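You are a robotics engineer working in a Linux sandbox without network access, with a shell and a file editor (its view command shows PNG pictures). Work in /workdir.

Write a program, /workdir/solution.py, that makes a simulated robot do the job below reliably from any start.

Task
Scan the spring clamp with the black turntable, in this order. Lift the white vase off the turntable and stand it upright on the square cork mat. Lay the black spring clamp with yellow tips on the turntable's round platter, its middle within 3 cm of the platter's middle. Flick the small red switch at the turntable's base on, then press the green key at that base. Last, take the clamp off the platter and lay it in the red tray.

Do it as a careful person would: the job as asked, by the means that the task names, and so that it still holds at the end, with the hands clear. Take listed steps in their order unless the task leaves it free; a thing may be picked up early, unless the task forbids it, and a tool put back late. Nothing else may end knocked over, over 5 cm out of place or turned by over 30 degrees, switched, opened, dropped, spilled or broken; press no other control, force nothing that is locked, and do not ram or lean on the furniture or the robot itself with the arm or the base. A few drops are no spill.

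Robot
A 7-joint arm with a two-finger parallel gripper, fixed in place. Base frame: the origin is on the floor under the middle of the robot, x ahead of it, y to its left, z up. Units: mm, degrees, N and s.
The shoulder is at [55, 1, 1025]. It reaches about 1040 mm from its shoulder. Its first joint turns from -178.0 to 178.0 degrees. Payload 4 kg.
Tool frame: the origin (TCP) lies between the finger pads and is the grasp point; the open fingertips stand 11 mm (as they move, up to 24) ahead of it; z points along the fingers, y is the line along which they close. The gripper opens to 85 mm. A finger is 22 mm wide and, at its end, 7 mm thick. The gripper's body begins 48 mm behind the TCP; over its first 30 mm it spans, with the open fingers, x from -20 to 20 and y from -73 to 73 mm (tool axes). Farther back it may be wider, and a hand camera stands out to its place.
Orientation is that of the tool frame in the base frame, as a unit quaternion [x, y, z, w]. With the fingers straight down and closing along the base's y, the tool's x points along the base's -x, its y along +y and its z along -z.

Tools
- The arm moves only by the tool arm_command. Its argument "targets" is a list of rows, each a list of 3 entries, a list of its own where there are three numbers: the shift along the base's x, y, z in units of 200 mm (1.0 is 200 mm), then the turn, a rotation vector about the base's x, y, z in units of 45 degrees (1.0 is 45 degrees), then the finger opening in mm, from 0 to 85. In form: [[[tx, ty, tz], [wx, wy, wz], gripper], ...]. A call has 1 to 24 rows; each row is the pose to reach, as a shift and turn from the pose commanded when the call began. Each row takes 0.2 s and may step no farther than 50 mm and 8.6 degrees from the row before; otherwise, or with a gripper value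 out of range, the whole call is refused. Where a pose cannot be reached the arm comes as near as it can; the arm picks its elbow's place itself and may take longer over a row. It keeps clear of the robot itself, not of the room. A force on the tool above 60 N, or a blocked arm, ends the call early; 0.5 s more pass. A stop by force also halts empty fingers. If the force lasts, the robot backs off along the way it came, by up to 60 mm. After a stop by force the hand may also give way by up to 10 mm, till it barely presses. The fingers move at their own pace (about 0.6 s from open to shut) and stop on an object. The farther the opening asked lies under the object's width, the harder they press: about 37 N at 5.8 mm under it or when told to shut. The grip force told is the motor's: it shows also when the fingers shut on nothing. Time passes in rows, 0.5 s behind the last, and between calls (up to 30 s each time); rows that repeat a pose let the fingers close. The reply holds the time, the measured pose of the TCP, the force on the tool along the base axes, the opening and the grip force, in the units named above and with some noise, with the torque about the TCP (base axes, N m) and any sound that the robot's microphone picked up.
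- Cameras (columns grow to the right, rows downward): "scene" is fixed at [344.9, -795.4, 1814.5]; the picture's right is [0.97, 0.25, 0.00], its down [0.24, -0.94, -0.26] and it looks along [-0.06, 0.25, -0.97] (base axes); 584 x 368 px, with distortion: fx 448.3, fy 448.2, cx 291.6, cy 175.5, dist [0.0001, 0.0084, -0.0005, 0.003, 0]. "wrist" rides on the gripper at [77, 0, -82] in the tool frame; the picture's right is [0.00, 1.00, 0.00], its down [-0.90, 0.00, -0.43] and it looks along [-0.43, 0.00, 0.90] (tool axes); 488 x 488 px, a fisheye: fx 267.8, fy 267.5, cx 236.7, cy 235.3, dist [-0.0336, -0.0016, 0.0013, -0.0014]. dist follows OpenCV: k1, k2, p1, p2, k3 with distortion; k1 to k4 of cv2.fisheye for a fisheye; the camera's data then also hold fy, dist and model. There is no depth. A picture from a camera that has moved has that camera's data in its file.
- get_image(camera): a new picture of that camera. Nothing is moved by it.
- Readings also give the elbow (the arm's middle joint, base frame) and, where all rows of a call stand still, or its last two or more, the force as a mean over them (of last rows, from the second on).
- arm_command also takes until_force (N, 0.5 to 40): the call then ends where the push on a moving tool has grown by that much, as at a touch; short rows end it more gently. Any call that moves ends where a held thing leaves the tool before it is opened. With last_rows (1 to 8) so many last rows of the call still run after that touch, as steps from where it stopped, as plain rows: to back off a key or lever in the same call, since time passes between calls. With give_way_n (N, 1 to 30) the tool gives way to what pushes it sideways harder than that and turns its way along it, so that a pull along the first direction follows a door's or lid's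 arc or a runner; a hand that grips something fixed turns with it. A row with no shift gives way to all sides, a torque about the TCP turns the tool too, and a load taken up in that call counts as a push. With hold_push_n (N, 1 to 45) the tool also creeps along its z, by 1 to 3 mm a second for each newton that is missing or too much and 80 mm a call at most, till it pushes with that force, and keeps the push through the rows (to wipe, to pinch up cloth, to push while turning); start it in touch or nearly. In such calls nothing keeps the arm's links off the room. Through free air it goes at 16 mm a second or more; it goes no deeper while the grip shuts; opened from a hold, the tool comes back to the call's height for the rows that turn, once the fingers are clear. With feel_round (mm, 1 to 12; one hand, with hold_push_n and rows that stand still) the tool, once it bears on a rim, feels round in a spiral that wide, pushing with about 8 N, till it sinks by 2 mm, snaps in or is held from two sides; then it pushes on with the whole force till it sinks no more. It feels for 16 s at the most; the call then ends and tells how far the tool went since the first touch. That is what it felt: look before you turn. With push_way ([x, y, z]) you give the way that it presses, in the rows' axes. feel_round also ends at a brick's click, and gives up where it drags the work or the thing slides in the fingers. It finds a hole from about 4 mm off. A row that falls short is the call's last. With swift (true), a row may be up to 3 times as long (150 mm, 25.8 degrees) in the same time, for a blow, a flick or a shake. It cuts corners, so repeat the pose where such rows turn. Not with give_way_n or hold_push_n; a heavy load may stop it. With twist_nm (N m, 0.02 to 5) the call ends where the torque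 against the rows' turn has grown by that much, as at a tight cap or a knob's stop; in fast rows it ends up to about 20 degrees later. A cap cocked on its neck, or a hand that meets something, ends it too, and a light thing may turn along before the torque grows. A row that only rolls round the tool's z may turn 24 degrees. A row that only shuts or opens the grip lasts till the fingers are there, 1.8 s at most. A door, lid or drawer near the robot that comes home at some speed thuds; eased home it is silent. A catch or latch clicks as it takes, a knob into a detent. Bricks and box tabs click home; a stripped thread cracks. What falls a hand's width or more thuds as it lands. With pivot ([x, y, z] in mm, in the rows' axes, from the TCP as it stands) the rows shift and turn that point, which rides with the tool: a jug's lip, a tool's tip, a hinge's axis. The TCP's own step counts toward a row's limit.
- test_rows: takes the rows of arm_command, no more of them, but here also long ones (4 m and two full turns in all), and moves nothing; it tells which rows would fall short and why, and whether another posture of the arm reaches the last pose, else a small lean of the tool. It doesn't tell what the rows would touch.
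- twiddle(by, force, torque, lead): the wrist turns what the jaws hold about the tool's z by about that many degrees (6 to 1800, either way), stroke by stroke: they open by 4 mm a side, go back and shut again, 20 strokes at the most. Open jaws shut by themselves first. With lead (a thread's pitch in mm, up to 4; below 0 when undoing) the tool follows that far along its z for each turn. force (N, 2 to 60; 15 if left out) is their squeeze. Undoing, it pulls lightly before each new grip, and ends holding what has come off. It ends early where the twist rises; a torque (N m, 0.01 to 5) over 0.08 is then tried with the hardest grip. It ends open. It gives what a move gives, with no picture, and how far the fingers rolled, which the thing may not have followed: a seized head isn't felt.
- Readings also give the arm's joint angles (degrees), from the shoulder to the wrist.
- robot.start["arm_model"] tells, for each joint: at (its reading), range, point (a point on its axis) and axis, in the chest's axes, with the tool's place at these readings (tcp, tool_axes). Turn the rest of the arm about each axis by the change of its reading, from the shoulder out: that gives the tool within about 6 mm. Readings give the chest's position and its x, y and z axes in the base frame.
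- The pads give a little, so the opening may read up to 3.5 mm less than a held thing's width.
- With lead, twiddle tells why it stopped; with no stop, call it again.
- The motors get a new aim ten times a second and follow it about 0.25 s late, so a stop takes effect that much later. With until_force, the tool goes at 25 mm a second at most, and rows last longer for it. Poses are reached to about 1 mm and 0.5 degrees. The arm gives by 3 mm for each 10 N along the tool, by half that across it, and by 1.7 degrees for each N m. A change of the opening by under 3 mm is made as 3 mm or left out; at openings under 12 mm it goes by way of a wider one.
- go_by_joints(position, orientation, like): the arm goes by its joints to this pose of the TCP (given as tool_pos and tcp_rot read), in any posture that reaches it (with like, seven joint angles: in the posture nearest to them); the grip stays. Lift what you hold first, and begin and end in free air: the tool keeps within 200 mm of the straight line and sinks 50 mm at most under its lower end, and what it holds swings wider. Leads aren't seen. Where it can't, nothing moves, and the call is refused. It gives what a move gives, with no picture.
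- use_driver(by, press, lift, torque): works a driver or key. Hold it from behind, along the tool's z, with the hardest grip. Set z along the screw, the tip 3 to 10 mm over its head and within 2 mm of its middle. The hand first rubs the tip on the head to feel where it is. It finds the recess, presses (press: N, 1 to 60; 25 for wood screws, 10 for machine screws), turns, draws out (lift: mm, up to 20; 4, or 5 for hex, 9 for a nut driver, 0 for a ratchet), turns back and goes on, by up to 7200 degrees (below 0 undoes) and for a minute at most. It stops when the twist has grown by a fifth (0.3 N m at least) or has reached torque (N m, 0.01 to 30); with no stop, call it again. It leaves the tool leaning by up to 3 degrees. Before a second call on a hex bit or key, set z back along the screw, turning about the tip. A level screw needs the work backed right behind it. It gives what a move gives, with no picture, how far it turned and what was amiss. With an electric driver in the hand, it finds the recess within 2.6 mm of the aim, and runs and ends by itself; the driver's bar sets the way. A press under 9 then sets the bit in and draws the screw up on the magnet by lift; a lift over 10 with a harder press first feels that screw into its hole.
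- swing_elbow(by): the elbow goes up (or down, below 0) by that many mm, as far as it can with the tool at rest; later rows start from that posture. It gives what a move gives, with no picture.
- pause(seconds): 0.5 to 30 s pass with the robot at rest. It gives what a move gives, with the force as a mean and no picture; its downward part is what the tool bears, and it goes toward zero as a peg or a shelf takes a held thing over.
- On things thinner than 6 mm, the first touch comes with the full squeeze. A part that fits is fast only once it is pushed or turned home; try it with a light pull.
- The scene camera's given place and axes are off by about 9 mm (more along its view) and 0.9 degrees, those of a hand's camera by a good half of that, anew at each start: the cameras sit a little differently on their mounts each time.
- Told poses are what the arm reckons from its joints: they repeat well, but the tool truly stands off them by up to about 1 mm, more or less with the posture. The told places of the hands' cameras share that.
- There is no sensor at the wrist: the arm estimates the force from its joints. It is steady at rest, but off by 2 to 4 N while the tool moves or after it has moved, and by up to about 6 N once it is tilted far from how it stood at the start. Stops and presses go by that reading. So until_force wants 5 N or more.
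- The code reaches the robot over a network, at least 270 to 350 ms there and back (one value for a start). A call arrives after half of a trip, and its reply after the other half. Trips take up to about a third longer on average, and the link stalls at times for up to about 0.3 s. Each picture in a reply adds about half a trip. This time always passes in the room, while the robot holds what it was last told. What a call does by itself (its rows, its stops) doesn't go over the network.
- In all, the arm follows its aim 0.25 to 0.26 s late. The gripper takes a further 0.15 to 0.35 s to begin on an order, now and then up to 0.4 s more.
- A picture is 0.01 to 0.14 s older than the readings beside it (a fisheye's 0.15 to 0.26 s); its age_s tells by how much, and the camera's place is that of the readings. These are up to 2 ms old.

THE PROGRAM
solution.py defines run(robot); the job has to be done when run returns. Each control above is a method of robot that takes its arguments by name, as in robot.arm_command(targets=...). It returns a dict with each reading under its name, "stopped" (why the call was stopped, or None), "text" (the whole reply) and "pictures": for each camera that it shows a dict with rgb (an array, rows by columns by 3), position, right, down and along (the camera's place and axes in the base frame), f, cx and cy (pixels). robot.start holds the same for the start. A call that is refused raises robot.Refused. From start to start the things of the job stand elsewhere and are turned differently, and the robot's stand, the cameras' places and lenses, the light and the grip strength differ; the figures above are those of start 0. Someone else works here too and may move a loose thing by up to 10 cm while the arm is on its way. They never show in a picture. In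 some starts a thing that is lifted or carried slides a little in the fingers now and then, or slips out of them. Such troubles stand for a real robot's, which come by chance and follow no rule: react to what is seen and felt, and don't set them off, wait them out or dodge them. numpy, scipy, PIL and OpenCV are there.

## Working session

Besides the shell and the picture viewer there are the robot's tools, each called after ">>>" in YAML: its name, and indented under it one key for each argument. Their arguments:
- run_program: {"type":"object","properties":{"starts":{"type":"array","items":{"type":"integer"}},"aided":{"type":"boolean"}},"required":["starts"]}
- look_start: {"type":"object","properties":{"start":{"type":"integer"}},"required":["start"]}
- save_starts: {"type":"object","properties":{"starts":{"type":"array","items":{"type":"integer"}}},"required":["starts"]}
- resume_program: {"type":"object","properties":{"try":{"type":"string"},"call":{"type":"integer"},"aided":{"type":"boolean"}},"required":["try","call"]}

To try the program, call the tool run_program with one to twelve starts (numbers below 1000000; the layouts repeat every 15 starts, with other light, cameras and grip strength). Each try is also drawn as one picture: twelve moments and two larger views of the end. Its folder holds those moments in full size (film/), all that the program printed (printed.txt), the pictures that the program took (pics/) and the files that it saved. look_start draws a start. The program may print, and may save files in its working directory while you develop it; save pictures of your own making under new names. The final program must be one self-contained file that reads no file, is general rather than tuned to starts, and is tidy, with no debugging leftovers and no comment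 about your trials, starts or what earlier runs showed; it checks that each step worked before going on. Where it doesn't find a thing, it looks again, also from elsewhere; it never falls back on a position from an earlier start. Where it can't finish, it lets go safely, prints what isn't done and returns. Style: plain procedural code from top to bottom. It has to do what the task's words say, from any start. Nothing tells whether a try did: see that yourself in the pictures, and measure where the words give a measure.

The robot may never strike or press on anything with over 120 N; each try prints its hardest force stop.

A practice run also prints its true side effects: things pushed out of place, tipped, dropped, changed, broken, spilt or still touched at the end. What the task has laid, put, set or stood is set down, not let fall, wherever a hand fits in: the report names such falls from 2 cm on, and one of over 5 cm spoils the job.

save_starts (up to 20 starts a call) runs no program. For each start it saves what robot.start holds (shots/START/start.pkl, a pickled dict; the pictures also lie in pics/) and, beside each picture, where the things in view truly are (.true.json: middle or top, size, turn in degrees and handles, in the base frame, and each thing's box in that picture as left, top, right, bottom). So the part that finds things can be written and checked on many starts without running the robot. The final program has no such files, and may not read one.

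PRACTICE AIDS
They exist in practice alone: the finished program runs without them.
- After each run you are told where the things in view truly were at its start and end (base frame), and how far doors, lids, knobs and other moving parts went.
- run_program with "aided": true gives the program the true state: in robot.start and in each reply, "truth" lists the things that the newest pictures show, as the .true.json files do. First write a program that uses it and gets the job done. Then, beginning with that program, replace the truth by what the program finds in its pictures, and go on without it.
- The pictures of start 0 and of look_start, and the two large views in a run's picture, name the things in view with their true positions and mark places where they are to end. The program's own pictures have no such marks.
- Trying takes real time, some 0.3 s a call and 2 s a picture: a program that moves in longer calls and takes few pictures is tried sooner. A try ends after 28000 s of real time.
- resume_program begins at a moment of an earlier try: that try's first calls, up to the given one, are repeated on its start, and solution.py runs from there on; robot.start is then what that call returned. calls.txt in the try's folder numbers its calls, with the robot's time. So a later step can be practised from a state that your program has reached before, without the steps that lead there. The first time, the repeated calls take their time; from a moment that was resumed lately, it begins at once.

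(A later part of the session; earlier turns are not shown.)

>>> run_program:
  starts: [8,22,119,28,12,9]
  aided: true

```text
start 8: the program crashed; ended at 0 s after 0 calls; force stops 0; side effects: none; picture: runs/041_start8/film.png
truly, at the start (base frame, mm): plaster vase model middle [558.0, 577.0, 837.0], turned -32.0 degrees; cork box liner middle [634.0, 165.0, 725.0], turned 46.0 degrees; spring clamp middle [439.0, 339.0, 732.0], turned 0.0 degrees; scanner platter top [520.0, 570.0, 787.0], turned -90.0 degrees; scanner turntable power switch middle [387.0, 658.0, 742.0], turned to -0.0 degrees (shut 0.0, open 50.0); scanner turntable scan key middle [394.0, 485.0, 748.0], slid to -0.0 (shut 0.0, open 4.0); reject tray middle [700.0, 350.0, 737.0], turned -90.0 degrees
truly, at the end (base frame, mm): plaster vase model middle [558.0, 577.0, 837.0], turned -32.0 degrees; cork box liner middle [634.0, 165.0, 725.0], turned 46.0 degrees; spring clamp middle [439.0, 339.0, 732.0], turned 0.0 degrees; scanner platter top [520.0, 570.0, 787.0], turned -90.0 degrees; scanner turntable power switch middle [387.0, 658.0, 742.0], turned to -0.0 degrees (shut 0.0, open 50.0); scanner turntable scan key middle [394.0, 485.0, 748.0], slid to -0.0 (shut 0.0, open 4.0); reject tray middle [700.0, 350.0, 737.0], turned -90.0 degrees
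truly, parts that move: scanner turntable power switch turns from 0 (shut) to 50 (open) degrees: -0 at the start, -0 to -0 on the way, -0 at the end; scanner turntable scan key slides from 0 (shut) to 4 (open) mm: -0 at the start, -0 to -0 on the way, -0 at the end
Traceback (most recent call last):
  File "solution.py", line 1389, in run
    top = np.array(T['scanner platter']['top']); world['turntable'] = flat_pose(top[0], top[1], 720, T['scanner turntable']['yaw'] + 90)
                                                                                                     ~^^^^^^^^^^^^^^^^^^^^^
KeyError: 'scanner turntable'

start 22: the program ran to its end; ended at 243 s after 113 calls; force stops 0; side effects: none; picture: runs/041_start22/film.png
truly, at the start (base frame, mm): plaster vase model middle [574.0, 476.0, 837.0], turned -128.0 degrees; cork box liner middle [445.0, 84.0, 725.0], turned 110.0 degrees; spring clamp middle [463.0, 220.0, 732.0], turned 0.0 degrees; scanner platter top [520.0, 470.0, 787.0], turned -90.0 degrees; scanner turntable power switch middle [387.0, 558.0, 742.0], turned to -0.0 degrees (shut 0.0, open 50.0); scanner turntable scan key middle [394.0, 385.0, 748.0], slid to -0.0 (shut 0.0, open 4.0); reject tray middle [706.0, 210.0, 737.0], turned 24.0 degrees; scanner turntable platter middle [520.0, 470.0, 782.0], turned to 0.0 degrees (shut 0.0, open 360.0); scanner turntable middle [520.0, 470.0, 747.0], turned -90.0 degrees
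truly, at the end (base frame, mm): plaster vase model middle [521.0, 472.0, 837.0], turned -125.0 degrees; cork box liner middle [445.0, 84.0, 725.0], turned 110.0 degrees; spring clamp middle [463.0, 220.0, 732.0], turned 0.0 degrees; scanner turntable power switch middle [387.0, 558.0, 742.0], turned to -0.0 degrees (shut 0.0, open 50.0); scanner turntable scan key middle [394.0, 385.0, 748.0], slid to -0.0 (shut 0.0, open 4.0); reject tray middle [706.0, 210.0, 737.0], turned 24.0 degrees; scanner turntable platter middle [520.0, 470.0, 782.0], turned to -2.0 degrees (shut 0.0, open 360.0); scanner turntable middle [520.0, 470.0, 747.0], turned -90.0 degrees; scanner turntable cord middle [725.0, 473.0, 730.0]; scanner turntable plug middle [830.0, 470.0, 732.0], turned -90.0 degrees; laser welder emergency stop middle [430.0, 850.0, 774.0], slid to 0.0 (shut 0.0, open 8.0)
truly, parts that move: scanner turntable power switch turns from 0 (shut) to 50 (open) degrees: -0 at the start, -0 to -0 on the way, -0 at the end; scanner turntable scan key slides from 0 (shut) to 4 (open) mm: -0 at the start, -0 to -0 on the way, -0 at the end; scanner turntable platter turns from 0 (shut) to 360 (open) degrees: 0 at the start, -4.3 to 0.3 on the way, -2 at the end; laser welder emergency stop slides from 0 (shut) to 8 (open) mm: 0 at the start, 0 to 0 on the way, 0 at the end
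0 (3, 0, -1) True w0 66.5 32.6 ['66.5/32', '66.5/33', '66.5/32', '66.5/32', '66.5/33'] slide [-1.  1. -2.] tilt 4 t 25.0
1 (3, 0, -1) True w0 66.8 33.1 ['66.8/33', '66.8/32', '66.8/33', '66.8/33', '66.5/33'] slide [ 1.  0. -0.] tilt 1 t 53.8
2 (3, 0, -1) True w0 66.8 32.8 ['66.8/32', '66.8/33', '66.8/33', '66.8/33', '66.8/33'] slide [-0.  0.  0.] tilt 0 t 83.5
3 (3, 0, -1) True w0 67.2 33.0 ['67.2/33', '67.2/33', '67.2/32', '66.8/33', '66.8/31'] slide [-1. -0. -2.] tilt 3 t 113.5
4 (3, 0, -1) True w0 66.5 32.9 ['66.5/32', '66.5/32', '66.5/33', '66.5/32', '66.5/33'] slide [-0. -0. -2.] tilt 2 t 143.4
5 (3, 0, -1) True w0 66.5 32.3 ['66.5/33', '66.5/32', '66.5/33', '66.5/33', '66.5/33'] slide [-1. -0.  0.] tilt 1 t 173.5
6 (3, 0, -1) True w0 66.5 32.7 ['66.5/33', '66.5/32', '66.5/33', '66.5/33', '66.5/32'] slide [-0. -0. -0.] tilt 0 t 203.5
7 (3, 0, -1) True w0 66.5 32.5 ['66.5/33', '66.5/32', '66.5/33', '66.5/32', '66.5/33'] slide [-0.  0.  0.] tilt 0 t 233.4

start 119: the program crashed; ended at 0 s after 0 calls; force stops 0; side effects: none; picture: runs/041_start119/film.png
truly, at the start (base frame, mm): plaster vase model middle [559.0, -605.0, 837.0], turned -77.0 degrees; cork box liner middle [102.0, -470.0, 725.0], turned -111.0 degrees; spring clamp middle [220.0, -568.0, 732.0], turned -90.0 degrees; scanner platter top [520.0, -570.0, 787.0], turned 180.0 degrees; scanner turntable power switch middle [608.0, -438.0, 742.0], turned to -0.0 degrees (shut 0.0, open 50.0); scanner turntable scan key middle [435.0, -444.0, 748.0], slid to -0.0 (shut 0.0, open 4.0); reject tray middle [300.0, -750.0, 737.0], turned 180.0 degrees
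truly, at the end (base frame, mm): plaster vase model middle [559.0, -605.0, 837.0], turned -77.0 degrees; cork box liner middle [102.0, -470.0, 725.0], turned -111.0 degrees; spring clamp middle [220.0, -568.0, 732.0], turned -90.0 degrees; scanner platter top [520.0, -570.0, 787.0], turned 180.0 degrees; scanner turntable power switch middle [608.0, -438.0, 742.0], turned to -0.0 degrees (shut 0.0, open 50.0); scanner turntable scan key middle [435.0, -444.0, 748.0], slid to -0.0 (shut 0.0, open 4.0); reject tray middle [300.0, -750.0, 737.0], turned 180.0 degrees
truly, parts that move: scanner turntable power switch turns from 0 (shut) to 50 (open) degrees: -0 at the start, -0 to -0 on the way, -0 at the end; scanner turntable scan key slides from 0 (shut) to 4 (open) mm: -0 at the start, -0 to -0 on the way, -0 at the end
Traceback (most recent call last):
  File "solution.py", line 1389, in run
    top = np.array(T['scanner platter']['top']); world['turntable'] = flat_pose(top[0], top[1], 720, T['scanner turntable']['yaw'] + 90)
                                                                                                     ~^^^^^^^^^^^^^^^^^^^^^
KeyError: 'scanner turntable'

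start 28: the program crashed; ended at 0 s after 0 calls; force stops 0; side effects: none; picture: runs/041_start28/film.png
truly, at the start (base frame, mm): plaster vase model middle [549.0, -597.0, 837.0], turned 17.0 degrees; cork box liner middle [94.0, -512.0, 725.0], turned 42.0 degrees; spring clamp middle [310.0, -475.0, 732.0], turned -90.0 degrees; scanner platter top [520.0, -570.0, 787.0], turned -180.0 degrees; scanner turntable power switch middle [608.0, -437.0, 742.0], turned to -0.0 degrees (shut 0.0, open 50.0); scanner turntable scan key middle [435.0, -444.0, 748.0], slid to -0.0 (shut 0.0, open 4.0); reject tray middle [280.0, -740.0, 737.0], turned 119.0 degrees; scanner turntable platter middle [520.0, -570.0, 782.0], turned to 0.0 degrees (shut 0.0, open 360.0)
truly, at the end (base frame, mm): plaster vase model middle [549.0, -597.0, 837.0], turned 17.0 degrees; cork box liner middle [94.0, -512.0, 725.0], turned 42.0 degrees; spring clamp middle [310.0, -475.0, 732.0], turned -90.0 degrees; scanner platter top [520.0, -570.0, 787.0], turned -180.0 degrees; scanner turntable power switch middle [608.0, -437.0, 742.0], turned to -0.0 degrees (shut 0.0, open 50.0); scanner turntable scan key middle [435.0, -444.0, 748.0], slid to -0.0 (shut 0.0, open 4.0); reject tray middle [280.0, -740.0, 737.0], turned 119.0 degrees; scanner turntable platter middle [520.0, -570.0, 782.0], turned to 0.0 degrees (shut 0.0, open 360.0)
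truly, parts that move: scanner turntable power switch turns from 0 (shut) to 50 (open) degrees: -0 at the start, -0 to -0 on the way, -0 at the end; scanner turntable scan key slides from 0 (shut) to 4 (open) mm: -0 at the start, -0 to -0 on the way, -0 at the end; scanner turntable platter turns from 0 (shut) to 360 (open) degrees: 0 at the start, 0 to 0 on the way, 0 at the end
Traceback (most recent call last):
  File "solution.py", line 1389, in run
    top = np.array(T['scanner platter']['top']); world['turntable'] = flat_pose(top[0], top[1], 720, T['scanner turntable']['yaw'] + 90)
                                                                                                     ~^^^^^^^^^^^^^^^^^^^^^
KeyError: 'scanner turntable'

start 12: the program crashed; ended at 0 s after 0 calls; force stops 0; side effects: none; picture: runs/041_start12/film.png
truly, at the start (base frame, mm): plaster vase model middle [828.0, 2.0, 837.0], turned -132.0 degrees; cork box liner middle [523.0, -258.0, 725.0], turned -22.0 degrees; spring clamp middle [626.0, -192.0, 732.0], turned -45.0 degrees; scanner platter top [771.0, -35.0, 787.0], turned -135.0 degrees; scanner turntable power switch middle [739.0, 121.0, 742.0], turned to -0.0 degrees (shut 0.0, open 50.0); scanner turntable scan key middle [622.0, -6.0, 748.0], slid to -0.0 (shut 0.0, open 4.0); reject tray middle [743.0, -318.0, 737.0], turned -135.0 degrees; scanner turntable platter middle [771.0, -35.0, 782.0], turned to 0.0 degrees (shut 0.0, open 360.0)
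truly, at the end (base frame, mm): plaster vase model middle [828.0, 2.0, 837.0], turned -132.0 degrees; cork box liner middle [523.0, -258.0, 725.0], turned -22.0 degrees; spring clamp middle [626.0, -192.0, 732.0], turned -45.0 degrees; scanner platter top [771.0, -35.0, 787.0], turned -135.0 degrees; scanner turntable power switch middle [739.0, 121.0, 742.0], turned to -0.0 degrees (shut 0.0, open 50.0); scanner turntable scan key middle [622.0, -6.0, 748.0], slid to -0.0 (shut 0.0, open 4.0); reject tray middle [743.0, -318.0, 737.0], turned -135.0 degrees; scanner turntable platter middle [771.0, -35.0, 782.0], turned to 0.0 degrees (shut 0.0, open 360.0)
truly, parts that move: scanner turntable power switch turns from 0 (shut) to 50 (open) degrees: -0 at the start, -0 to -0 on the way, -0 at the end; scanner turntable scan key slides from 0 (shut) to 4 (open) mm: -0 at the start, -0 to -0 on the way, -0 at the end; scanner turntable platter turns from 0 (shut) to 360 (open) degrees: 0 at the start, 0 to 0 on the way, 0 at the end
Traceback (most recent call last):
  File "solution.py", line 1389, in run
    top = np.array(T['scanner platter']['top']); world['turntable'] = flat_pose(top[0], top[1], 720, T['scanner turntable']['yaw'] + 90)
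                                                                                                     ~^^^^^^^^^^^^^^^^^^^^^
KeyError: 'scanner turntable'

start 9: the program crashed; ended at 0 s after 0 calls; force stops 0; side effects: none; picture: runs/041_start9/film.png
truly, at the start (base frame, mm): plaster vase model middle [822.0, 101.0, 837.0], turned 133.0 degrees; cork box liner middle [419.0, -175.0, 725.0], turned 7.0 degrees; spring clamp middle [543.0, -91.0, 732.0], turned -45.0 degrees; scanner platter top [771.0, 106.0, 787.0], turned -135.0 degrees; scanner turntable power switch middle [739.0, 262.0, 742.0], turned to -0.0 degrees (shut 0.0, open 50.0); scanner turntable scan key middle [622.0, 135.0, 748.0], slid to -0.0 (shut 0.0, open 4.0); reject tray middle [607.0, -298.0, 737.0], turned -146.0 degrees
truly, at the end (base frame, mm): plaster vase model middle [822.0, 101.0, 837.0], turned 133.0 degrees; cork box liner middle [419.0, -175.0, 725.0], turned 7.0 degrees; spring clamp middle [543.0, -91.0, 732.0], turned -45.0 degrees; scanner platter top [771.0, 106.0, 787.0], turned -135.0 degrees; scanner turntable power switch middle [739.0, 262.0, 742.0], turned to -0.0 degrees (shut 0.0, open 50.0); scanner turntable scan key middle [622.0, 135.0, 748.0], slid to -0.0 (shut 0.0, open 4.0); reject tray middle [607.0, -298.0, 737.0], turned -146.0 degrees
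truly, parts that move: scanner turntable power switch turns from 0 (shut) to 50 (open) degrees: -0 at the start, -0 to -0 on the way, -0 at the end; scanner turntable scan key slides from 0 (shut) to 4 (open) mm: -0 at the start, -0 to -0 on the way, -0 at the end
Traceback (most recent call last):
  File "solution.py", line 1389, in run
    top = np.array(T['scanner platter']['top']); world['turntable'] = flat_pose(top[0], top[1], 720, T['scanner turntable']['yaw'] + 90)
                                                                                                     ~^^^^^^^^^^^^^^^^^^^^^
KeyError: 'scanner turntable'
```

```bash
cd /workdir && sed -i "s/T\['scanner turntable'\]\['yaw'\]/T['scanner platter']['yaw']/" dev/p7_grip.py && (cat dev/S.py; echo "ROUNDS = 5; KINDS = [(3, 0, -1)]"; cat dev/p7_grip.py) > solution.py; python3 -c "import solution" && tail -42 solution.py | head -14
```

```text
def true_vase(cam='scene'):
    for cam in ('scene', 'wrist'):
        for t in arm['robot'].get_image(camera=cam)['truth']:
            if 'vase' in t['name']: return t
def run(robot):
    arm.update(robot=robot, reading=robot.start, opening=FULL_OPEN, held=None, clicks=0)
    arm["shoulder"] = np.array(robot.start["chest position"]) + [*robot.start["arm_model"]["point"][0][:2], 0]
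    arm["aim"], arm["camera error"] = tool_pose(), small_pose(np.zeros(6))
    world.clear(); world["bench"] = 720
    T = {t['name']: t for t in robot.start['truth']}
    top = np.array(T['scanner platter']['top']); world['turntable'] = flat_pose(top[0], top[1], 720, T['scanner platter']['yaw'] + 90)
    travel(viewpoint(top, 300))
```

>>> run_program:
  starts: [8,119,28,12,9]
  aided: true

```text
start 8: the program ran to its end; ended at 153 s after 71 calls; force stops 0; side effects: none; picture: runs/042_start8/film.png
truly, at the start (base frame, mm): plaster vase model middle [558.0, 577.0, 837.0], turned -32.0 degrees; cork box liner middle [634.0, 165.0, 725.0], turned 46.0 degrees; spring clamp middle [439.0, 339.0, 732.0], turned 0.0 degrees; scanner platter top [520.0, 570.0, 787.0], turned -90.0 degrees; scanner turntable power switch middle [387.0, 658.0, 742.0], turned to -0.0 degrees (shut 0.0, open 50.0); scanner turntable scan key middle [394.0, 485.0, 748.0], slid to -0.0 (shut 0.0, open 4.0); reject tray middle [700.0, 350.0, 737.0], turned -90.0 degrees
truly, at the end (base frame, mm): plaster vase model middle [520.0, 572.0, 837.0], turned -30.0 degrees; cork box liner middle [634.0, 165.0, 725.0], turned 46.0 degrees; spring clamp middle [439.0, 339.0, 732.0], turned 0.0 degrees; scanner turntable power switch middle [387.0, 658.0, 742.0], turned to -0.0 degrees (shut 0.0, open 50.0); scanner turntable scan key middle [394.0, 485.0, 748.0], slid to -0.0 (shut 0.0, open 4.0); reject tray middle [700.0, 350.0, 737.0], turned -90.0 degrees; scanner turntable platter middle [520.0, 570.0, 782.0], turned to 3.1 degrees (shut 0.0, open 360.0); scanner turntable middle [520.0, 570.0, 747.0], turned -90.0 degrees; scanner turntable cord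 middle [725.0, 573.0, 730.0]; scanner turntable plug middle [830.0, 570.0, 732.0], turned -90.0 degrees; laser welder emergency stop middle [430.0, 950.0, 774.0], slid to 0.0 (shut 0.0, open 8.0)
truly, parts that move: scanner turntable power switch turns from 0 (shut) to 50 (open) degrees: -0 at the start, -0 to -0 on the way, -0 at the end; scanner turntable scan key slides from 0 (shut) to 4 (open) mm: -0 at the start, -0 to -0 on the way, -0 at the end; scanner turntable platter turns from 0 (shut) to 360 (open) degrees: 0 at the start, 0 to 3.1 on the way, 3.1 at the end; laser welder emergency stop slides from 0 (shut) to 8 (open) mm: 0 at the start, 0 to 0 on the way, 0 at the end
0 (3, 0, -1) True w0 66.4 38.5 ['66.4/38', '66.4/39', '66.4/39', '66.4/39', '66.4/39'] slide [-2.  1.  0.] tilt 0 t 24.3
1 (3, 0, -1) True w0 66.8 38.5 ['66.8/38', '66.8/39', '66.8/39', '66.8/39', '66.8/39'] slide [-1.  0.  0.] tilt 0 t 53.9
2 (3, 0, -1) True w0 66.8 38.8 ['66.8/38', '66.8/39', '66.8/38', '66.8/39', '66.8/39'] slide [1. 0. 0.] tilt 0 t 83.7
3 (3, 0, -1) True w0 66.4 38.5 ['66.4/38', '66.4/39', '66.4/39', '66.4/38', '66.4/39'] slide [-0.  0.  1.] tilt 0 t 113.2
4 (3, 0, -1) True w0 66.4 39.0 ['66.4/39', '66.4/39', '66.4/39', '66.4/38', '66.4/39'] slide [ 1. -0. -2.] tilt 4 t 143.0

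start 119: the program ran to its end; ended at 163 s after 75 calls; force stops 0; side effects: none; picture: runs/042_start119/film.png
truly, at the start (base frame, mm): plaster vase model middle [559.0, -605.0, 837.0], turned -77.0 degrees; cork box liner middle [102.0, -470.0, 725.0], turned -111.0 degrees; spring clamp middle [220.0, -568.0, 732.0], turned -90.0 degrees; scanner platter top [520.0, -570.0, 787.0], turned 180.0 degrees; scanner turntable power switch middle [608.0, -438.0, 742.0], turned to -0.0 degrees (shut 0.0, open 50.0); scanner turntable scan key middle [435.0, -444.0, 748.0], slid to -0.0 (shut 0.0, open 4.0); reject tray middle [300.0, -750.0, 737.0], turned 180.0 degrees
truly, at the end (base frame, mm): plaster vase model middle [521.0, -571.0, 837.0], turned -80.0 degrees; cork box liner middle [102.0, -470.0, 725.0], turned -111.0 degrees; spring clamp middle [220.0, -568.0, 732.0], turned -90.0 degrees; scanner turntable power switch middle [608.0, -438.0, 742.0], turned to -0.0 degrees (shut 0.0, open 50.0); scanner turntable scan key middle [435.0, -444.0, 748.0], slid to -0.0 (shut 0.0, open 4.0); reject tray middle [300.0, -750.0, 737.0], turned 180.0 degrees; scanner turntable platter middle [520.0, -570.0, 782.0], turned to 23.7 degrees (shut 0.0, open 360.0); scanner turntable middle [520.0, -570.0, 747.0], turned 180.0 degrees; scanner turntable cord middle [523.0, -775.0, 730.0]; scanner turntable plug middle [520.0, -880.0, 732.0], turned 180.0 degrees; laser welder emergency stop middle [900.0, -480.0, 774.0], slid to 0.0 (shut 0.0, open 8.0)
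truly, parts that move: scanner turntable power switch turns from 0 (shut) to 50 (open) degrees: -0 at the start, -0 to -0 on the way, -0 at the end; scanner turntable scan key slides from 0 (shut) to 4 (open) mm: -0 at the start, -0 to -0 on the way, -0 at the end; scanner turntable platter turns from 0 (shut) to 360 (open) degrees: 0 at the start, -0.8 to 23.8 on the way, 23.7 at the end; laser welder emergency stop slides from 0 (shut) to 8 (open) mm: 0 at the start, 0 to 0 on the way, 0 at the end
0 (3, 0, -1) True w0 67.7 26.5 ['67.7/26', '67.7/26', '67.3/26', '67.3/26', '67.3/26'] slide [0. 0. 0.] tilt 0 t 36.8
1 (3, 0, -1) True w0 67.7 26.9 ['67.7/27', '67.7/27', '67.7/26', '67.7/26', '67.7/27'] slide [ 0. -0. -0.] tilt 0 t 66.5
2 (3, 0, -1) True w0 67.7 26.6 ['56.2/27!', '56.2/27', '56.2/27', '56.2/27', '56.2/27'] slide [ -0.  -0. -45.] tilt 0 t 96.0
3 (3, 0, -1) True w0 67.7 26.6 ['67.7/27', '67.7/27', '67.7/27', '67.7/27', '67.7/27'] slide [-0.  1.  0.] tilt 0 t 122.6
4 (3, 0, -1) True w0 67.7 26.4 ['67.7/27', '67.7/27', '67.7/27', '67.7/27', '67.7/27'] slide [ 1. -1.  0.] tilt 0 t 152.5

start 28: the program ran to its end; ended at 154 s after 71 calls; force stops 0; side effects: none; picture: runs/042_start28/film.png
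truly, at the start (base frame, mm): plaster vase model middle [549.0, -597.0, 837.0], turned 17.0 degrees; cork box liner middle [94.0, -512.0, 725.0], turned 42.0 degrees; spring clamp middle [310.0, -475.0, 732.0], turned -90.0 degrees; scanner platter top [520.0, -570.0, 787.0], turned -180.0 degrees; scanner turntable power switch middle [608.0, -437.0, 742.0], turned to -0.0 degrees (shut 0.0, open 50.0); scanner turntable scan key middle [435.0, -444.0, 748.0], slid to -0.0 (shut 0.0, open 4.0); reject tray middle [280.0, -740.0, 737.0], turned 119.0 degrees; scanner turntable platter middle [520.0, -570.0, 782.0], turned to 0.0 degrees (shut 0.0, open 360.0)
truly, at the end (base frame, mm): plaster vase model middle [521.0, -571.0, 837.0], turned 23.0 degrees; cork box liner middle [94.0, -512.0, 725.0], turned 42.0 degrees; spring clamp middle [310.0, -475.0, 732.0], turned -90.0 degrees; scanner turntable power switch middle [608.0, -437.0, 742.0], turned to -0.0 degrees (shut 0.0, open 50.0); scanner turntable scan key middle [435.0, -444.0, 748.0], slid to -0.0 (shut 0.0, open 4.0); reject tray middle [280.0, -740.0, 737.0], turned 119.0 degrees; scanner turntable platter middle [520.0, -570.0, 782.0], turned to -4.5 degrees (shut 0.0, open 360.0); scanner turntable middle [520.0, -570.0, 747.0], turned -180.0 degrees; scanner turntable cord middle [523.0, -775.0, 730.0]; scanner turntable plug middle [520.0, -880.0, 732.0], turned -180.0 degrees; laser welder emergency stop middle [900.0, -480.0, 774.0], slid to 0.0 (shut 0.0, open 8.0)
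truly, parts that move: scanner turntable power switch turns from 0 (shut) to 50 (open) degrees: -0 at the start, -0 to -0 on the way, -0 at the end; scanner turntable scan key slides from 0 (shut) to 4 (open) mm: -0 at the start, -0 to -0 on the way, -0 at the end; scanner turntable platter turns from 0 (shut) to 360 (open) degrees: 0 at the start, -4.5 to 0.1 on the way, -4.5 at the end; laser welder emergency stop slides from 0 (shut) to 8 (open) mm: 0 at the start, 0 to 0 on the way, 0 at the end
0 (3, 0, -1) True w0 67.6 37.3 ['67.6/38', '67.6/38', '67.6/38', '67.6/38', '67.6/38'] slide [-0.  0.  0.] tilt 0 t 24.7
1 (3, 0, -1) True w0 67.6 37.9 ['67.2/36', '67.2/36', '67.2/36', '67.2/37', '67.2/36'] slide [-0.  1. -0.] tilt 1 t 54.4
2 (3, 0, -1) True w0 67.2 37.8 ['67.2/37', '67.2/38', '67.2/37', '67.2/38', '67.2/37'] slide [0. 0. 1.] tilt 0 t 84.3
3 (3, 0, -1) True w0 67.2 38.1 ['67.2/38', '67.2/37', '67.2/38', '66.8/37', '66.8/37'] slide [-1.  2. -1.] tilt 1 t 114.1
4 (3, 0, -1) True w0 66.8 38.3 ['66.8/38', '66.8/38', '66.4/38', '66.8/38', '66.4/38'] slide [ 1.  0. -0.] tilt 0 t 143.9

start 12: the program ran to its end; ended at 158 s after 72 calls; force stops 0; side effects: none; picture: runs/042_start12/film.png
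truly, at the start (base frame, mm): plaster vase model middle [828.0, 2.0, 837.0], turned -132.0 degrees; cork box liner middle [523.0, -258.0, 725.0], turned -22.0 degrees; spring clamp middle [626.0, -192.0, 732.0], turned -45.0 degrees; scanner platter top [771.0, -35.0, 787.0], turned -135.0 degrees; scanner turntable power switch middle [739.0, 121.0, 742.0], turned to -0.0 degrees (shut 0.0, open 50.0); scanner turntable scan key middle [622.0, -6.0, 748.0], slid to -0.0 (shut 0.0, open 4.0); reject tray middle [743.0, -318.0, 737.0], turned -135.0 degrees; scanner turntable platter middle [771.0, -35.0, 782.0], turned to 0.0 degrees (shut 0.0, open 360.0)
truly, at the end (base frame, mm): plaster vase model middle [772.0, -34.0, 837.0], turned -129.0 degrees; cork box liner middle [523.0, -258.0, 725.0], turned -22.0 degrees; spring clamp middle [626.0, -192.0, 732.0], turned -45.0 degrees; scanner turntable power switch middle [739.0, 121.0, 742.0], turned to -0.0 degrees (shut 0.0, open 50.0); scanner turntable scan key middle [622.0, -6.0, 748.0], slid to -0.0 (shut 0.0, open 4.0); reject tray middle [743.0, -318.0, 737.0], turned -135.0 degrees; scanner turntable platter middle [771.0, -35.0, 782.0], turned to 0.8 degrees (shut 0.0, open 360.0); scanner turntable middle [771.0, -35.0, 747.0], turned -135.0 degrees; scanner turntable cord middle [918.0, -178.0, 730.0]; scanner turntable plug middle [990.0, -254.0, 732.0], turned -135.0 degrees; laser welder emergency stop middle [976.0, 297.0, 774.0], slid to 0.0 (shut 0.0, open 8.0)
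truly, parts that move: scanner turntable power switch turns from 0 (shut) to 50 (open) degrees: -0 at the start, -0 to -0 on the way, -0 at the end; scanner turntable scan key slides from 0 (shut) to 4 (open) mm: -0 at the start, -0 to -0 on the way, -0 at the end; scanner turntable platter turns from 0 (shut) to 360 (open) degrees: 0 at the start, 0 to 0.8 on the way, 0.8 at the end; laser welder emergency stop slides from 0 (shut) to 8 (open) mm: 0 at the start, 0 to 0 on the way, 0 at the end
0 (3, 0, -1) True w0 67.3 24.6 ['67.3/25', '67.3/25', '67.3/25', '67.3/25', '67.3/24'] slide [-0.  1. -1.] tilt 0 t 27.4
1 (3, 0, -1) True w0 66.9 24.9 ['66.9/24', '66.9/25', '66.9/25', '66.9/25', '66.9/25'] slide [-0.  1.  0.] tilt 0 t 57.6
2 (3, 0, -1) True w0 66.5 24.3 ['66.5/25', '66.5/24', '66.5/24', '66.5/24', '66.5/25'] slide [-0.  1.  1.] tilt 0 t 87.7
3 (3, 0, -1) True w0 66.5 25.3 ['66.5/25', '66.5/25', '66.5/24', '66.5/25', '66.5/25'] slide [-1.  1.  0.] tilt 0 t 118.0
4 (3, 0, -1) True w0 66.5 25.2 ['66.5/25', '66.5/24', '66.5/24', '66.5/25', '66.5/24'] slide [ 0.  1. -0.] tilt 0 t 148.4

start 9: the program ran to its end; ended at 130 s after 61 calls; force stops 0; side effects: none; picture: runs/042_start9/film.png
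truly, at the start (base frame, mm): plaster vase model middle [822.0, 101.0, 837.0], turned 133.0 degrees; cork box liner middle [419.0, -175.0, 725.0], turned 7.0 degrees; spring clamp middle [543.0, -91.0, 732.0], turned -45.0 degrees; scanner platter top [771.0, 106.0, 787.0], turned -135.0 degrees; scanner turntable power switch middle [739.0, 262.0, 742.0], turned to -0.0 degrees (shut 0.0, open 50.0); scanner turntable scan key middle [622.0, 135.0, 748.0], slid to -0.0 (shut 0.0, open 4.0); reject tray middle [607.0, -298.0, 737.0], turned -146.0 degrees
truly, at the end (base frame, mm): plaster vase model middle [771.0, 108.0, 837.0], turned 139.0 degrees; cork box liner middle [419.0, -175.0, 725.0], turned 7.0 degrees; spring clamp middle [543.0, -91.0, 732.0], turned -45.0 degrees; scanner turntable power switch middle [739.0, 262.0, 742.0], turned to -0.0 degrees (shut 0.0, open 50.0); scanner turntable scan key middle [622.0, 135.0, 748.0], slid to -0.0 (shut 0.0, open 4.0); reject tray middle [607.0, -298.0, 737.0], turned -146.0 degrees; scanner turntable platter middle [771.0, 106.0, 782.0], turned to 2.2 degrees (shut 0.0, open 360.0); scanner turntable middle [771.0, 106.0, 747.0], turned -135.0 degrees; scanner turntable cord middle [918.0, -36.0, 730.0]; scanner turntable plug middle [990.0, -113.0, 732.0], turned -135.0 degrees; laser welder emergency stop middle [976.0, 439.0, 774.0], slid to 0.0 (shut 0.0, open 8.0)
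truly, parts that move: scanner turntable power switch turns from 0 (shut) to 50 (open) degrees: -0 at the start, -0 to -0 on the way, -0 at the end; scanner turntable scan key slides from 0 (shut) to 4 (open) mm: -0 at the start, -0 to -0 on the way, -0 at the end; scanner turntable platter turns from 0 (shut) to 360 (open) degrees: 0 at the start, 0 to 3 on the way, 2.2 at the end; laser welder emergency stop slides from 0 (shut) to 8 (open) mm: 0 at the start, 0 to 0 on the way, 0 at the end
moved
1 (3, 0, -1) True w0 67.2 43.6 ['67.2/44', '67.2/43', '67.2/43', '67.2/45', '67.2/43'] slide [-0.  0. -0.] tilt 0 t 31.4
2 (3, 0, -1) True w0 67.5 43.7 ['67.5/44', '67.5/44', '67.5/44', '67.5/44', '67.5/44'] slide [-1.  1. -0.] tilt 0 t 60.9
3 (3, 0, -1) True w0 67.5 43.7 ['67.5/44', '67.5/44', '67.5/44', '67.5/43', '67.5/44'] slide [-0.  0. -1.] tilt 0 t 90.3
4 (3, 0, -1) True w0 67.5 43.7 ['67.5/44', '67.5/43', '67.5/44', '67.5/44', '67.5/44'] slide [0. 1. 0.] tilt 0 t 119.6
```

```bash
cd /workdir && (cat dev/S.py; echo "ROUNDS = 5; KINDS = ['shoulder']"; cat dev/p7_grip.py) > solution.py; python3 -c "import solution"
```

```text
(no output)
```

>>> run_program:
  starts: [22,8,28,119]
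  aided: true

```text
start 22: the program ran to its end; ended at 143 s after 67 calls; force stops 0; side effects: scan model tipped; scan model was dropped, not set down; picture: runs/043_start22/film.png
truly, at the start (base frame, mm): plaster vase model middle [574.0, 476.0, 837.0], turned -128.0 degrees; cork box liner middle [445.0, 84.0, 725.0], turned 110.0 degrees; spring clamp middle [463.0, 220.0, 732.0], turned 0.0 degrees; scanner platter top [520.0, 470.0, 787.0], turned -90.0 degrees; scanner turntable power switch middle [387.0, 558.0, 742.0], turned to -0.0 degrees (shut 0.0, open 50.0); scanner turntable scan key middle [394.0, 385.0, 748.0], slid to -0.0 (shut 0.0, open 4.0); reject tray middle [706.0, 210.0, 737.0], turned 24.0 degrees; scanner turntable platter middle [520.0, 470.0, 782.0], turned to 0.0 degrees (shut 0.0, open 360.0); scanner turntable middle [520.0, 470.0, 747.0], turned -90.0 degrees
truly, at the end (base frame, mm): plaster vase model middle [490.0, 258.0, 749.0], turned 157.0 degrees; cork box liner middle [444.0, 81.0, 725.0], turned 109.0 degrees; scanner platter top [520.0, 470.0, 787.0], turned -91.0 degrees; scanner turntable power switch middle [387.0, 558.0, 742.0], turned to -0.0 degrees (shut 0.0, open 50.0); scanner turntable scan key middle [394.0, 385.0, 748.0], slid to -0.0 (shut 0.0, open 4.0); reject tray middle [706.0, 210.0, 737.0], turned 24.0 degrees; scanner turntable platter middle [520.0, 470.0, 782.0], turned to -0.8 degrees (shut 0.0, open 360.0); scanner turntable middle [520.0, 470.0, 747.0], turned -90.0 degrees; scanner turntable cord middle [725.0, 473.0, 730.0]; scanner turntable plug middle [830.0, 470.0, 732.0], turned -90.0 degrees
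truly, parts that move: scanner turntable power switch turns from 0 (shut) to 50 (open) degrees: -0 at the start, -0 to -0 on the way, -0 at the end; scanner turntable scan key slides from 0 (shut) to 4 (open) mm: -0 at the start, -0 to -0 on the way, -0 at the end; scanner turntable platter turns from 0 (shut) to 360 (open) degrees: 0 at the start, -1.4 to 0.1 on the way, -0.8 at the end; laser welder emergency stop slides from 0 (shut) to 8 (open) mm: 0 at the start, 0 to 0 on the way, 0 at the end
0 shoulder True w0 59.7 32.5 ['59.7/32', '59.7/33', '59.7/33', '59.7/32', '59.7/32'] slide [0. 0. 0.] tilt 0 t 24.8
1 shoulder True w0 58.8 33.3 ['58.8/33', '58.8/33', '58.8/32', '58.8/33', '58.8/33'] slide [ 0. -0.  0.] tilt 1 t 54.6
2 shoulder True w0 59.2 32.7 ['59.2/33', '59.2/33', '59.2/33', '59.2/33', '59.2/32'] slide [ 0. -1.  0.] tilt 0 t 84.1
3 shoulder True w0 59.2 32.4 ['59.2/33', '59.2/33', '59.2/33', '59.2/33', '59.2/33'] slide [0. 0. 1.] tilt 0 t 113.9
4 shoulder True w0 59.2 32.2 ['48.5/0!', '0.0/25'] slide [ -65. -211. -134.] tilt 101 t 137.3

start 8: the program ran to its end; ended at 29 s after 14 calls; force stops 0; side effects: scan model tipped; scan model was dropped, not set down; picture: runs/043_start8/film.png
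truly, at the start (base frame, mm): plaster vase model middle [558.0, 577.0, 837.0], turned -32.0 degrees; cork box liner middle [634.0, 165.0, 725.0], turned 46.0 degrees; spring clamp middle [439.0, 339.0, 732.0], turned 0.0 degrees; scanner platter top [520.0, 570.0, 787.0], turned -90.0 degrees; scanner turntable power switch middle [387.0, 658.0, 742.0], turned to -0.0 degrees (shut 0.0, open 50.0); scanner turntable scan key middle [394.0, 485.0, 748.0], slid to -0.0 (shut 0.0, open 4.0); reject tray middle [700.0, 350.0, 737.0], turned -90.0 degrees
truly, at the end (base frame, mm): plaster vase model middle [462.0, 502.0, 816.0], turned -35.0 degrees; cork box liner middle [634.0, 165.0, 725.0], turned 46.0 degrees; spring clamp middle [439.0, 339.0, 732.0], turned 0.0 degrees; scanner platter top [520.0, 570.0, 787.0], turned -91.0 degrees; scanner turntable power switch middle [387.0, 658.0, 742.0], turned to -0.0 degrees (shut 0.0, open 50.0); scanner turntable scan key middle [394.0, 485.0, 748.0], slid to -0.0 (shut 0.0, open 4.0); reject tray middle [700.0, 350.0, 737.0], turned -90.0 degrees; scanner turntable platter middle [520.0, 570.0, 782.0], turned to -0.5 degrees (shut 0.0, open 360.0); scanner turntable middle [520.0, 570.0, 747.0], turned -90.0 degrees; scanner turntable cord middle [725.0, 573.0, 730.0]; scanner turntable plug middle [830.0, 570.0, 732.0], turned -90.0 degrees
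truly, parts that move: scanner turntable power switch turns from 0 (shut) to 50 (open) degrees: -0 at the start, -0 to -0 on the way, -0 at the end; scanner turntable scan key slides from 0 (shut) to 4 (open) mm: -0 at the start, -0 to -0 on the way, -0 at the end; scanner turntable platter turns from 0 (shut) to 360 (open) degrees: 0 at the start, -1.1 to 0 on the way, -0.5 at the end; laser welder emergency stop slides from 0 (shut) to 8 (open) mm: 0 at the start, 0 to 0 on the way, 0 at the end
0 shoulder True w0 59.2 38.5 ['59.2/39', '59.2/39', '48.0/0!', '0.0/32'] slide [-31. -69. -66.] tilt 102 t 22.8
vase down {'name': 'plaster vase model', 'centre': [462.0, 502.0, 816.0], 'size': [68.0, 68.0, 100.0], 'yaw': -35.0, 'tilt': 102, 'foot_top_z': [766.0, 866.0]}

start 28: the program ran to its end; ended at 154 s after 71 calls; force stops 0; side effects: none; picture: runs/043_start28/film.png
truly, at the start (base frame, mm): plaster vase model middle [549.0, -597.0, 837.0], turned 17.0 degrees; cork box liner middle [94.0, -512.0, 725.0], turned 42.0 degrees; spring clamp middle [310.0, -475.0, 732.0], turned -90.0 degrees; scanner platter top [520.0, -570.0, 787.0], turned -180.0 degrees; scanner turntable power switch middle [608.0, -437.0, 742.0], turned to -0.0 degrees (shut 0.0, open 50.0); scanner turntable scan key middle [435.0, -444.0, 748.0], slid to -0.0 (shut 0.0, open 4.0); reject tray middle [280.0, -740.0, 737.0], turned 119.0 degrees; scanner turntable platter middle [520.0, -570.0, 782.0], turned to 0.0 degrees (shut 0.0, open 360.0)
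truly, at the end (base frame, mm): plaster vase model middle [521.0, -569.0, 837.0], turned 17.0 degrees; cork box liner middle [94.0, -512.0, 725.0], turned 42.0 degrees; spring clamp middle [310.0, -475.0, 732.0], turned -90.0 degrees; scanner turntable power switch middle [608.0, -437.0, 742.0], turned to -0.0 degrees (shut 0.0, open 50.0); scanner turntable scan key middle [435.0, -444.0, 748.0], slid to -0.0 (shut 0.0, open 4.0); reject tray middle [280.0, -740.0, 737.0], turned 119.0 degrees; scanner turntable platter middle [520.0, -570.0, 782.0], turned to 0.1 degrees (shut 0.0, open 360.0); scanner turntable middle [520.0, -570.0, 747.0], turned -180.0 degrees; scanner turntable cord middle [523.0, -775.0, 730.0]; scanner turntable plug middle [520.0, -880.0, 732.0], turned -180.0 degrees
truly, parts that move: scanner turntable power switch turns from 0 (shut) to 50 (open) degrees: -0 at the start, -0 to -0 on the way, -0 at the end; scanner turntable scan key slides from 0 (shut) to 4 (open) mm: -0 at the start, -0 to -0 on the way, -0 at the end; scanner turntable platter turns from 0 (shut) to 360 (open) degrees: 0 at the start, -0.6 to 0.7 on the way, 0.1 at the end; laser welder emergency stop slides from 0 (shut) to 8 (open) mm: 0 at the start, 0 to 0 on the way, 0 at the end
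0 shoulder True w0 58.4 37.1 ['58.4/38', '58.4/38', '58.4/37', '58.4/38', '58.4/37'] slide [ 0. -0.  1.] tilt 0 t 25.1
1 shoulder True w0 58.8 37.3 ['58.8/38', '58.8/38', '58.8/38', '58.8/38', '58.8/37'] slide [-1. -0.  0.] tilt 0 t 54.7
2 shoulder True w0 58.8 37.7 ['58.8/38', '58.8/37', '58.8/37', '58.8/38', '58.8/38'] slide [0. 0. 0.] tilt 0 t 84.5
3 shoulder True w0 58.4 37.0 ['58.4/38', '58.4/37', '58.4/37', '58.4/38', '58.4/38'] slide [ 0. -0. -0.] tilt 0 t 114.5
4 shoulder True w0 58.8 37.9 ['58.8/38', '58.8/37', '58.8/38', '58.8/38', '58.8/37'] slide [-1. -1. -0.] tilt 0 t 144.2

start 119: the program ran to its end; ended at 167 s after 75 calls; force stops 0; side effects: none; picture: runs/043_start119/film.png
truly, at the start (base frame, mm): plaster vase model middle [559.0, -605.0, 837.0], turned -77.0 degrees; cork box liner middle [102.0, -470.0, 725.0], turned -111.0 degrees; spring clamp middle [220.0, -568.0, 732.0], turned -90.0 degrees; scanner platter top [520.0, -570.0, 787.0], turned 180.0 degrees; scanner turntable power switch middle [608.0, -438.0, 742.0], turned to -0.0 degrees (shut 0.0, open 50.0); scanner turntable scan key middle [435.0, -444.0, 748.0], slid to -0.0 (shut 0.0, open 4.0); reject tray middle [300.0, -750.0, 737.0], turned 180.0 degrees
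truly, at the end (base frame, mm): plaster vase model middle [523.0, -573.0, 837.0], turned -76.0 degrees; cork box liner middle [102.0, -470.0, 725.0], turned -111.0 degrees; spring clamp middle [220.0, -568.0, 732.0], turned -90.0 degrees; scanner turntable power switch middle [608.0, -438.0, 742.0], turned to -0.0 degrees (shut 0.0, open 50.0); scanner turntable scan key middle [435.0, -444.0, 748.0], slid to -0.0 (shut 0.0, open 4.0); reject tray middle [300.0, -750.0, 737.0], turned 180.0 degrees; scanner turntable platter middle [520.0, -570.0, 782.0], turned to 2.9 degrees (shut 0.0, open 360.0); scanner turntable middle [520.0, -570.0, 747.0], turned 180.0 degrees; scanner turntable cord middle [523.0, -775.0, 730.0]; scanner turntable plug middle [520.0, -880.0, 732.0], turned 180.0 degrees
truly, parts that move: scanner turntable power switch turns from 0 (shut) to 50 (open) degrees: -0 at the start, -0 to -0 on the way, -0 at the end; scanner turntable scan key slides from 0 (shut) to 4 (open) mm: -0 at the start, -0 to -0 on the way, -0 at the end; scanner turntable platter turns from 0 (shut) to 360 (open) degrees: 0 at the start, 0 to 4.2 on the way, 2.9 at the end; laser welder emergency stop slides from 0 (shut) to 8 (open) mm: 0 at the start, 0 to 0 on the way, 0 at the end
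0 shoulder True w0 58.1 26.7 ['58.1/26', '58.1/27', '58.1/27', '55.1/26', '55.1/26'] slide [ 3. -1. -5.] tilt 2 t 37.1
1 shoulder True w0 58.5 26.9 ['58.5/27', '58.5/26', '58.5/26', '58.5/27', '58.5/26'] slide [-0. -1.  1.] tilt 0 t 66.5
2 shoulder True w0 58.1 26.6 ['58.1/27', '58.1/28', '58.1/26', '58.1/26', '58.1/27'] slide [ 0. -0.  0.] tilt 0 t 96.6
3 shoulder True w0 58.5 27.1 ['58.5/27', '58.5/27', '57.4/23', '55.1/26', '55.1/27'] slide [ 3. -2. -6.] tilt 2 t 127.3
4 shoulder True w0 58.5 26.8 ['56.2/22', '56.2/22', '56.2/22', '56.2/22', '56.2/22'] slide [ 3. -1. -3.] tilt 1 t 157.0
```

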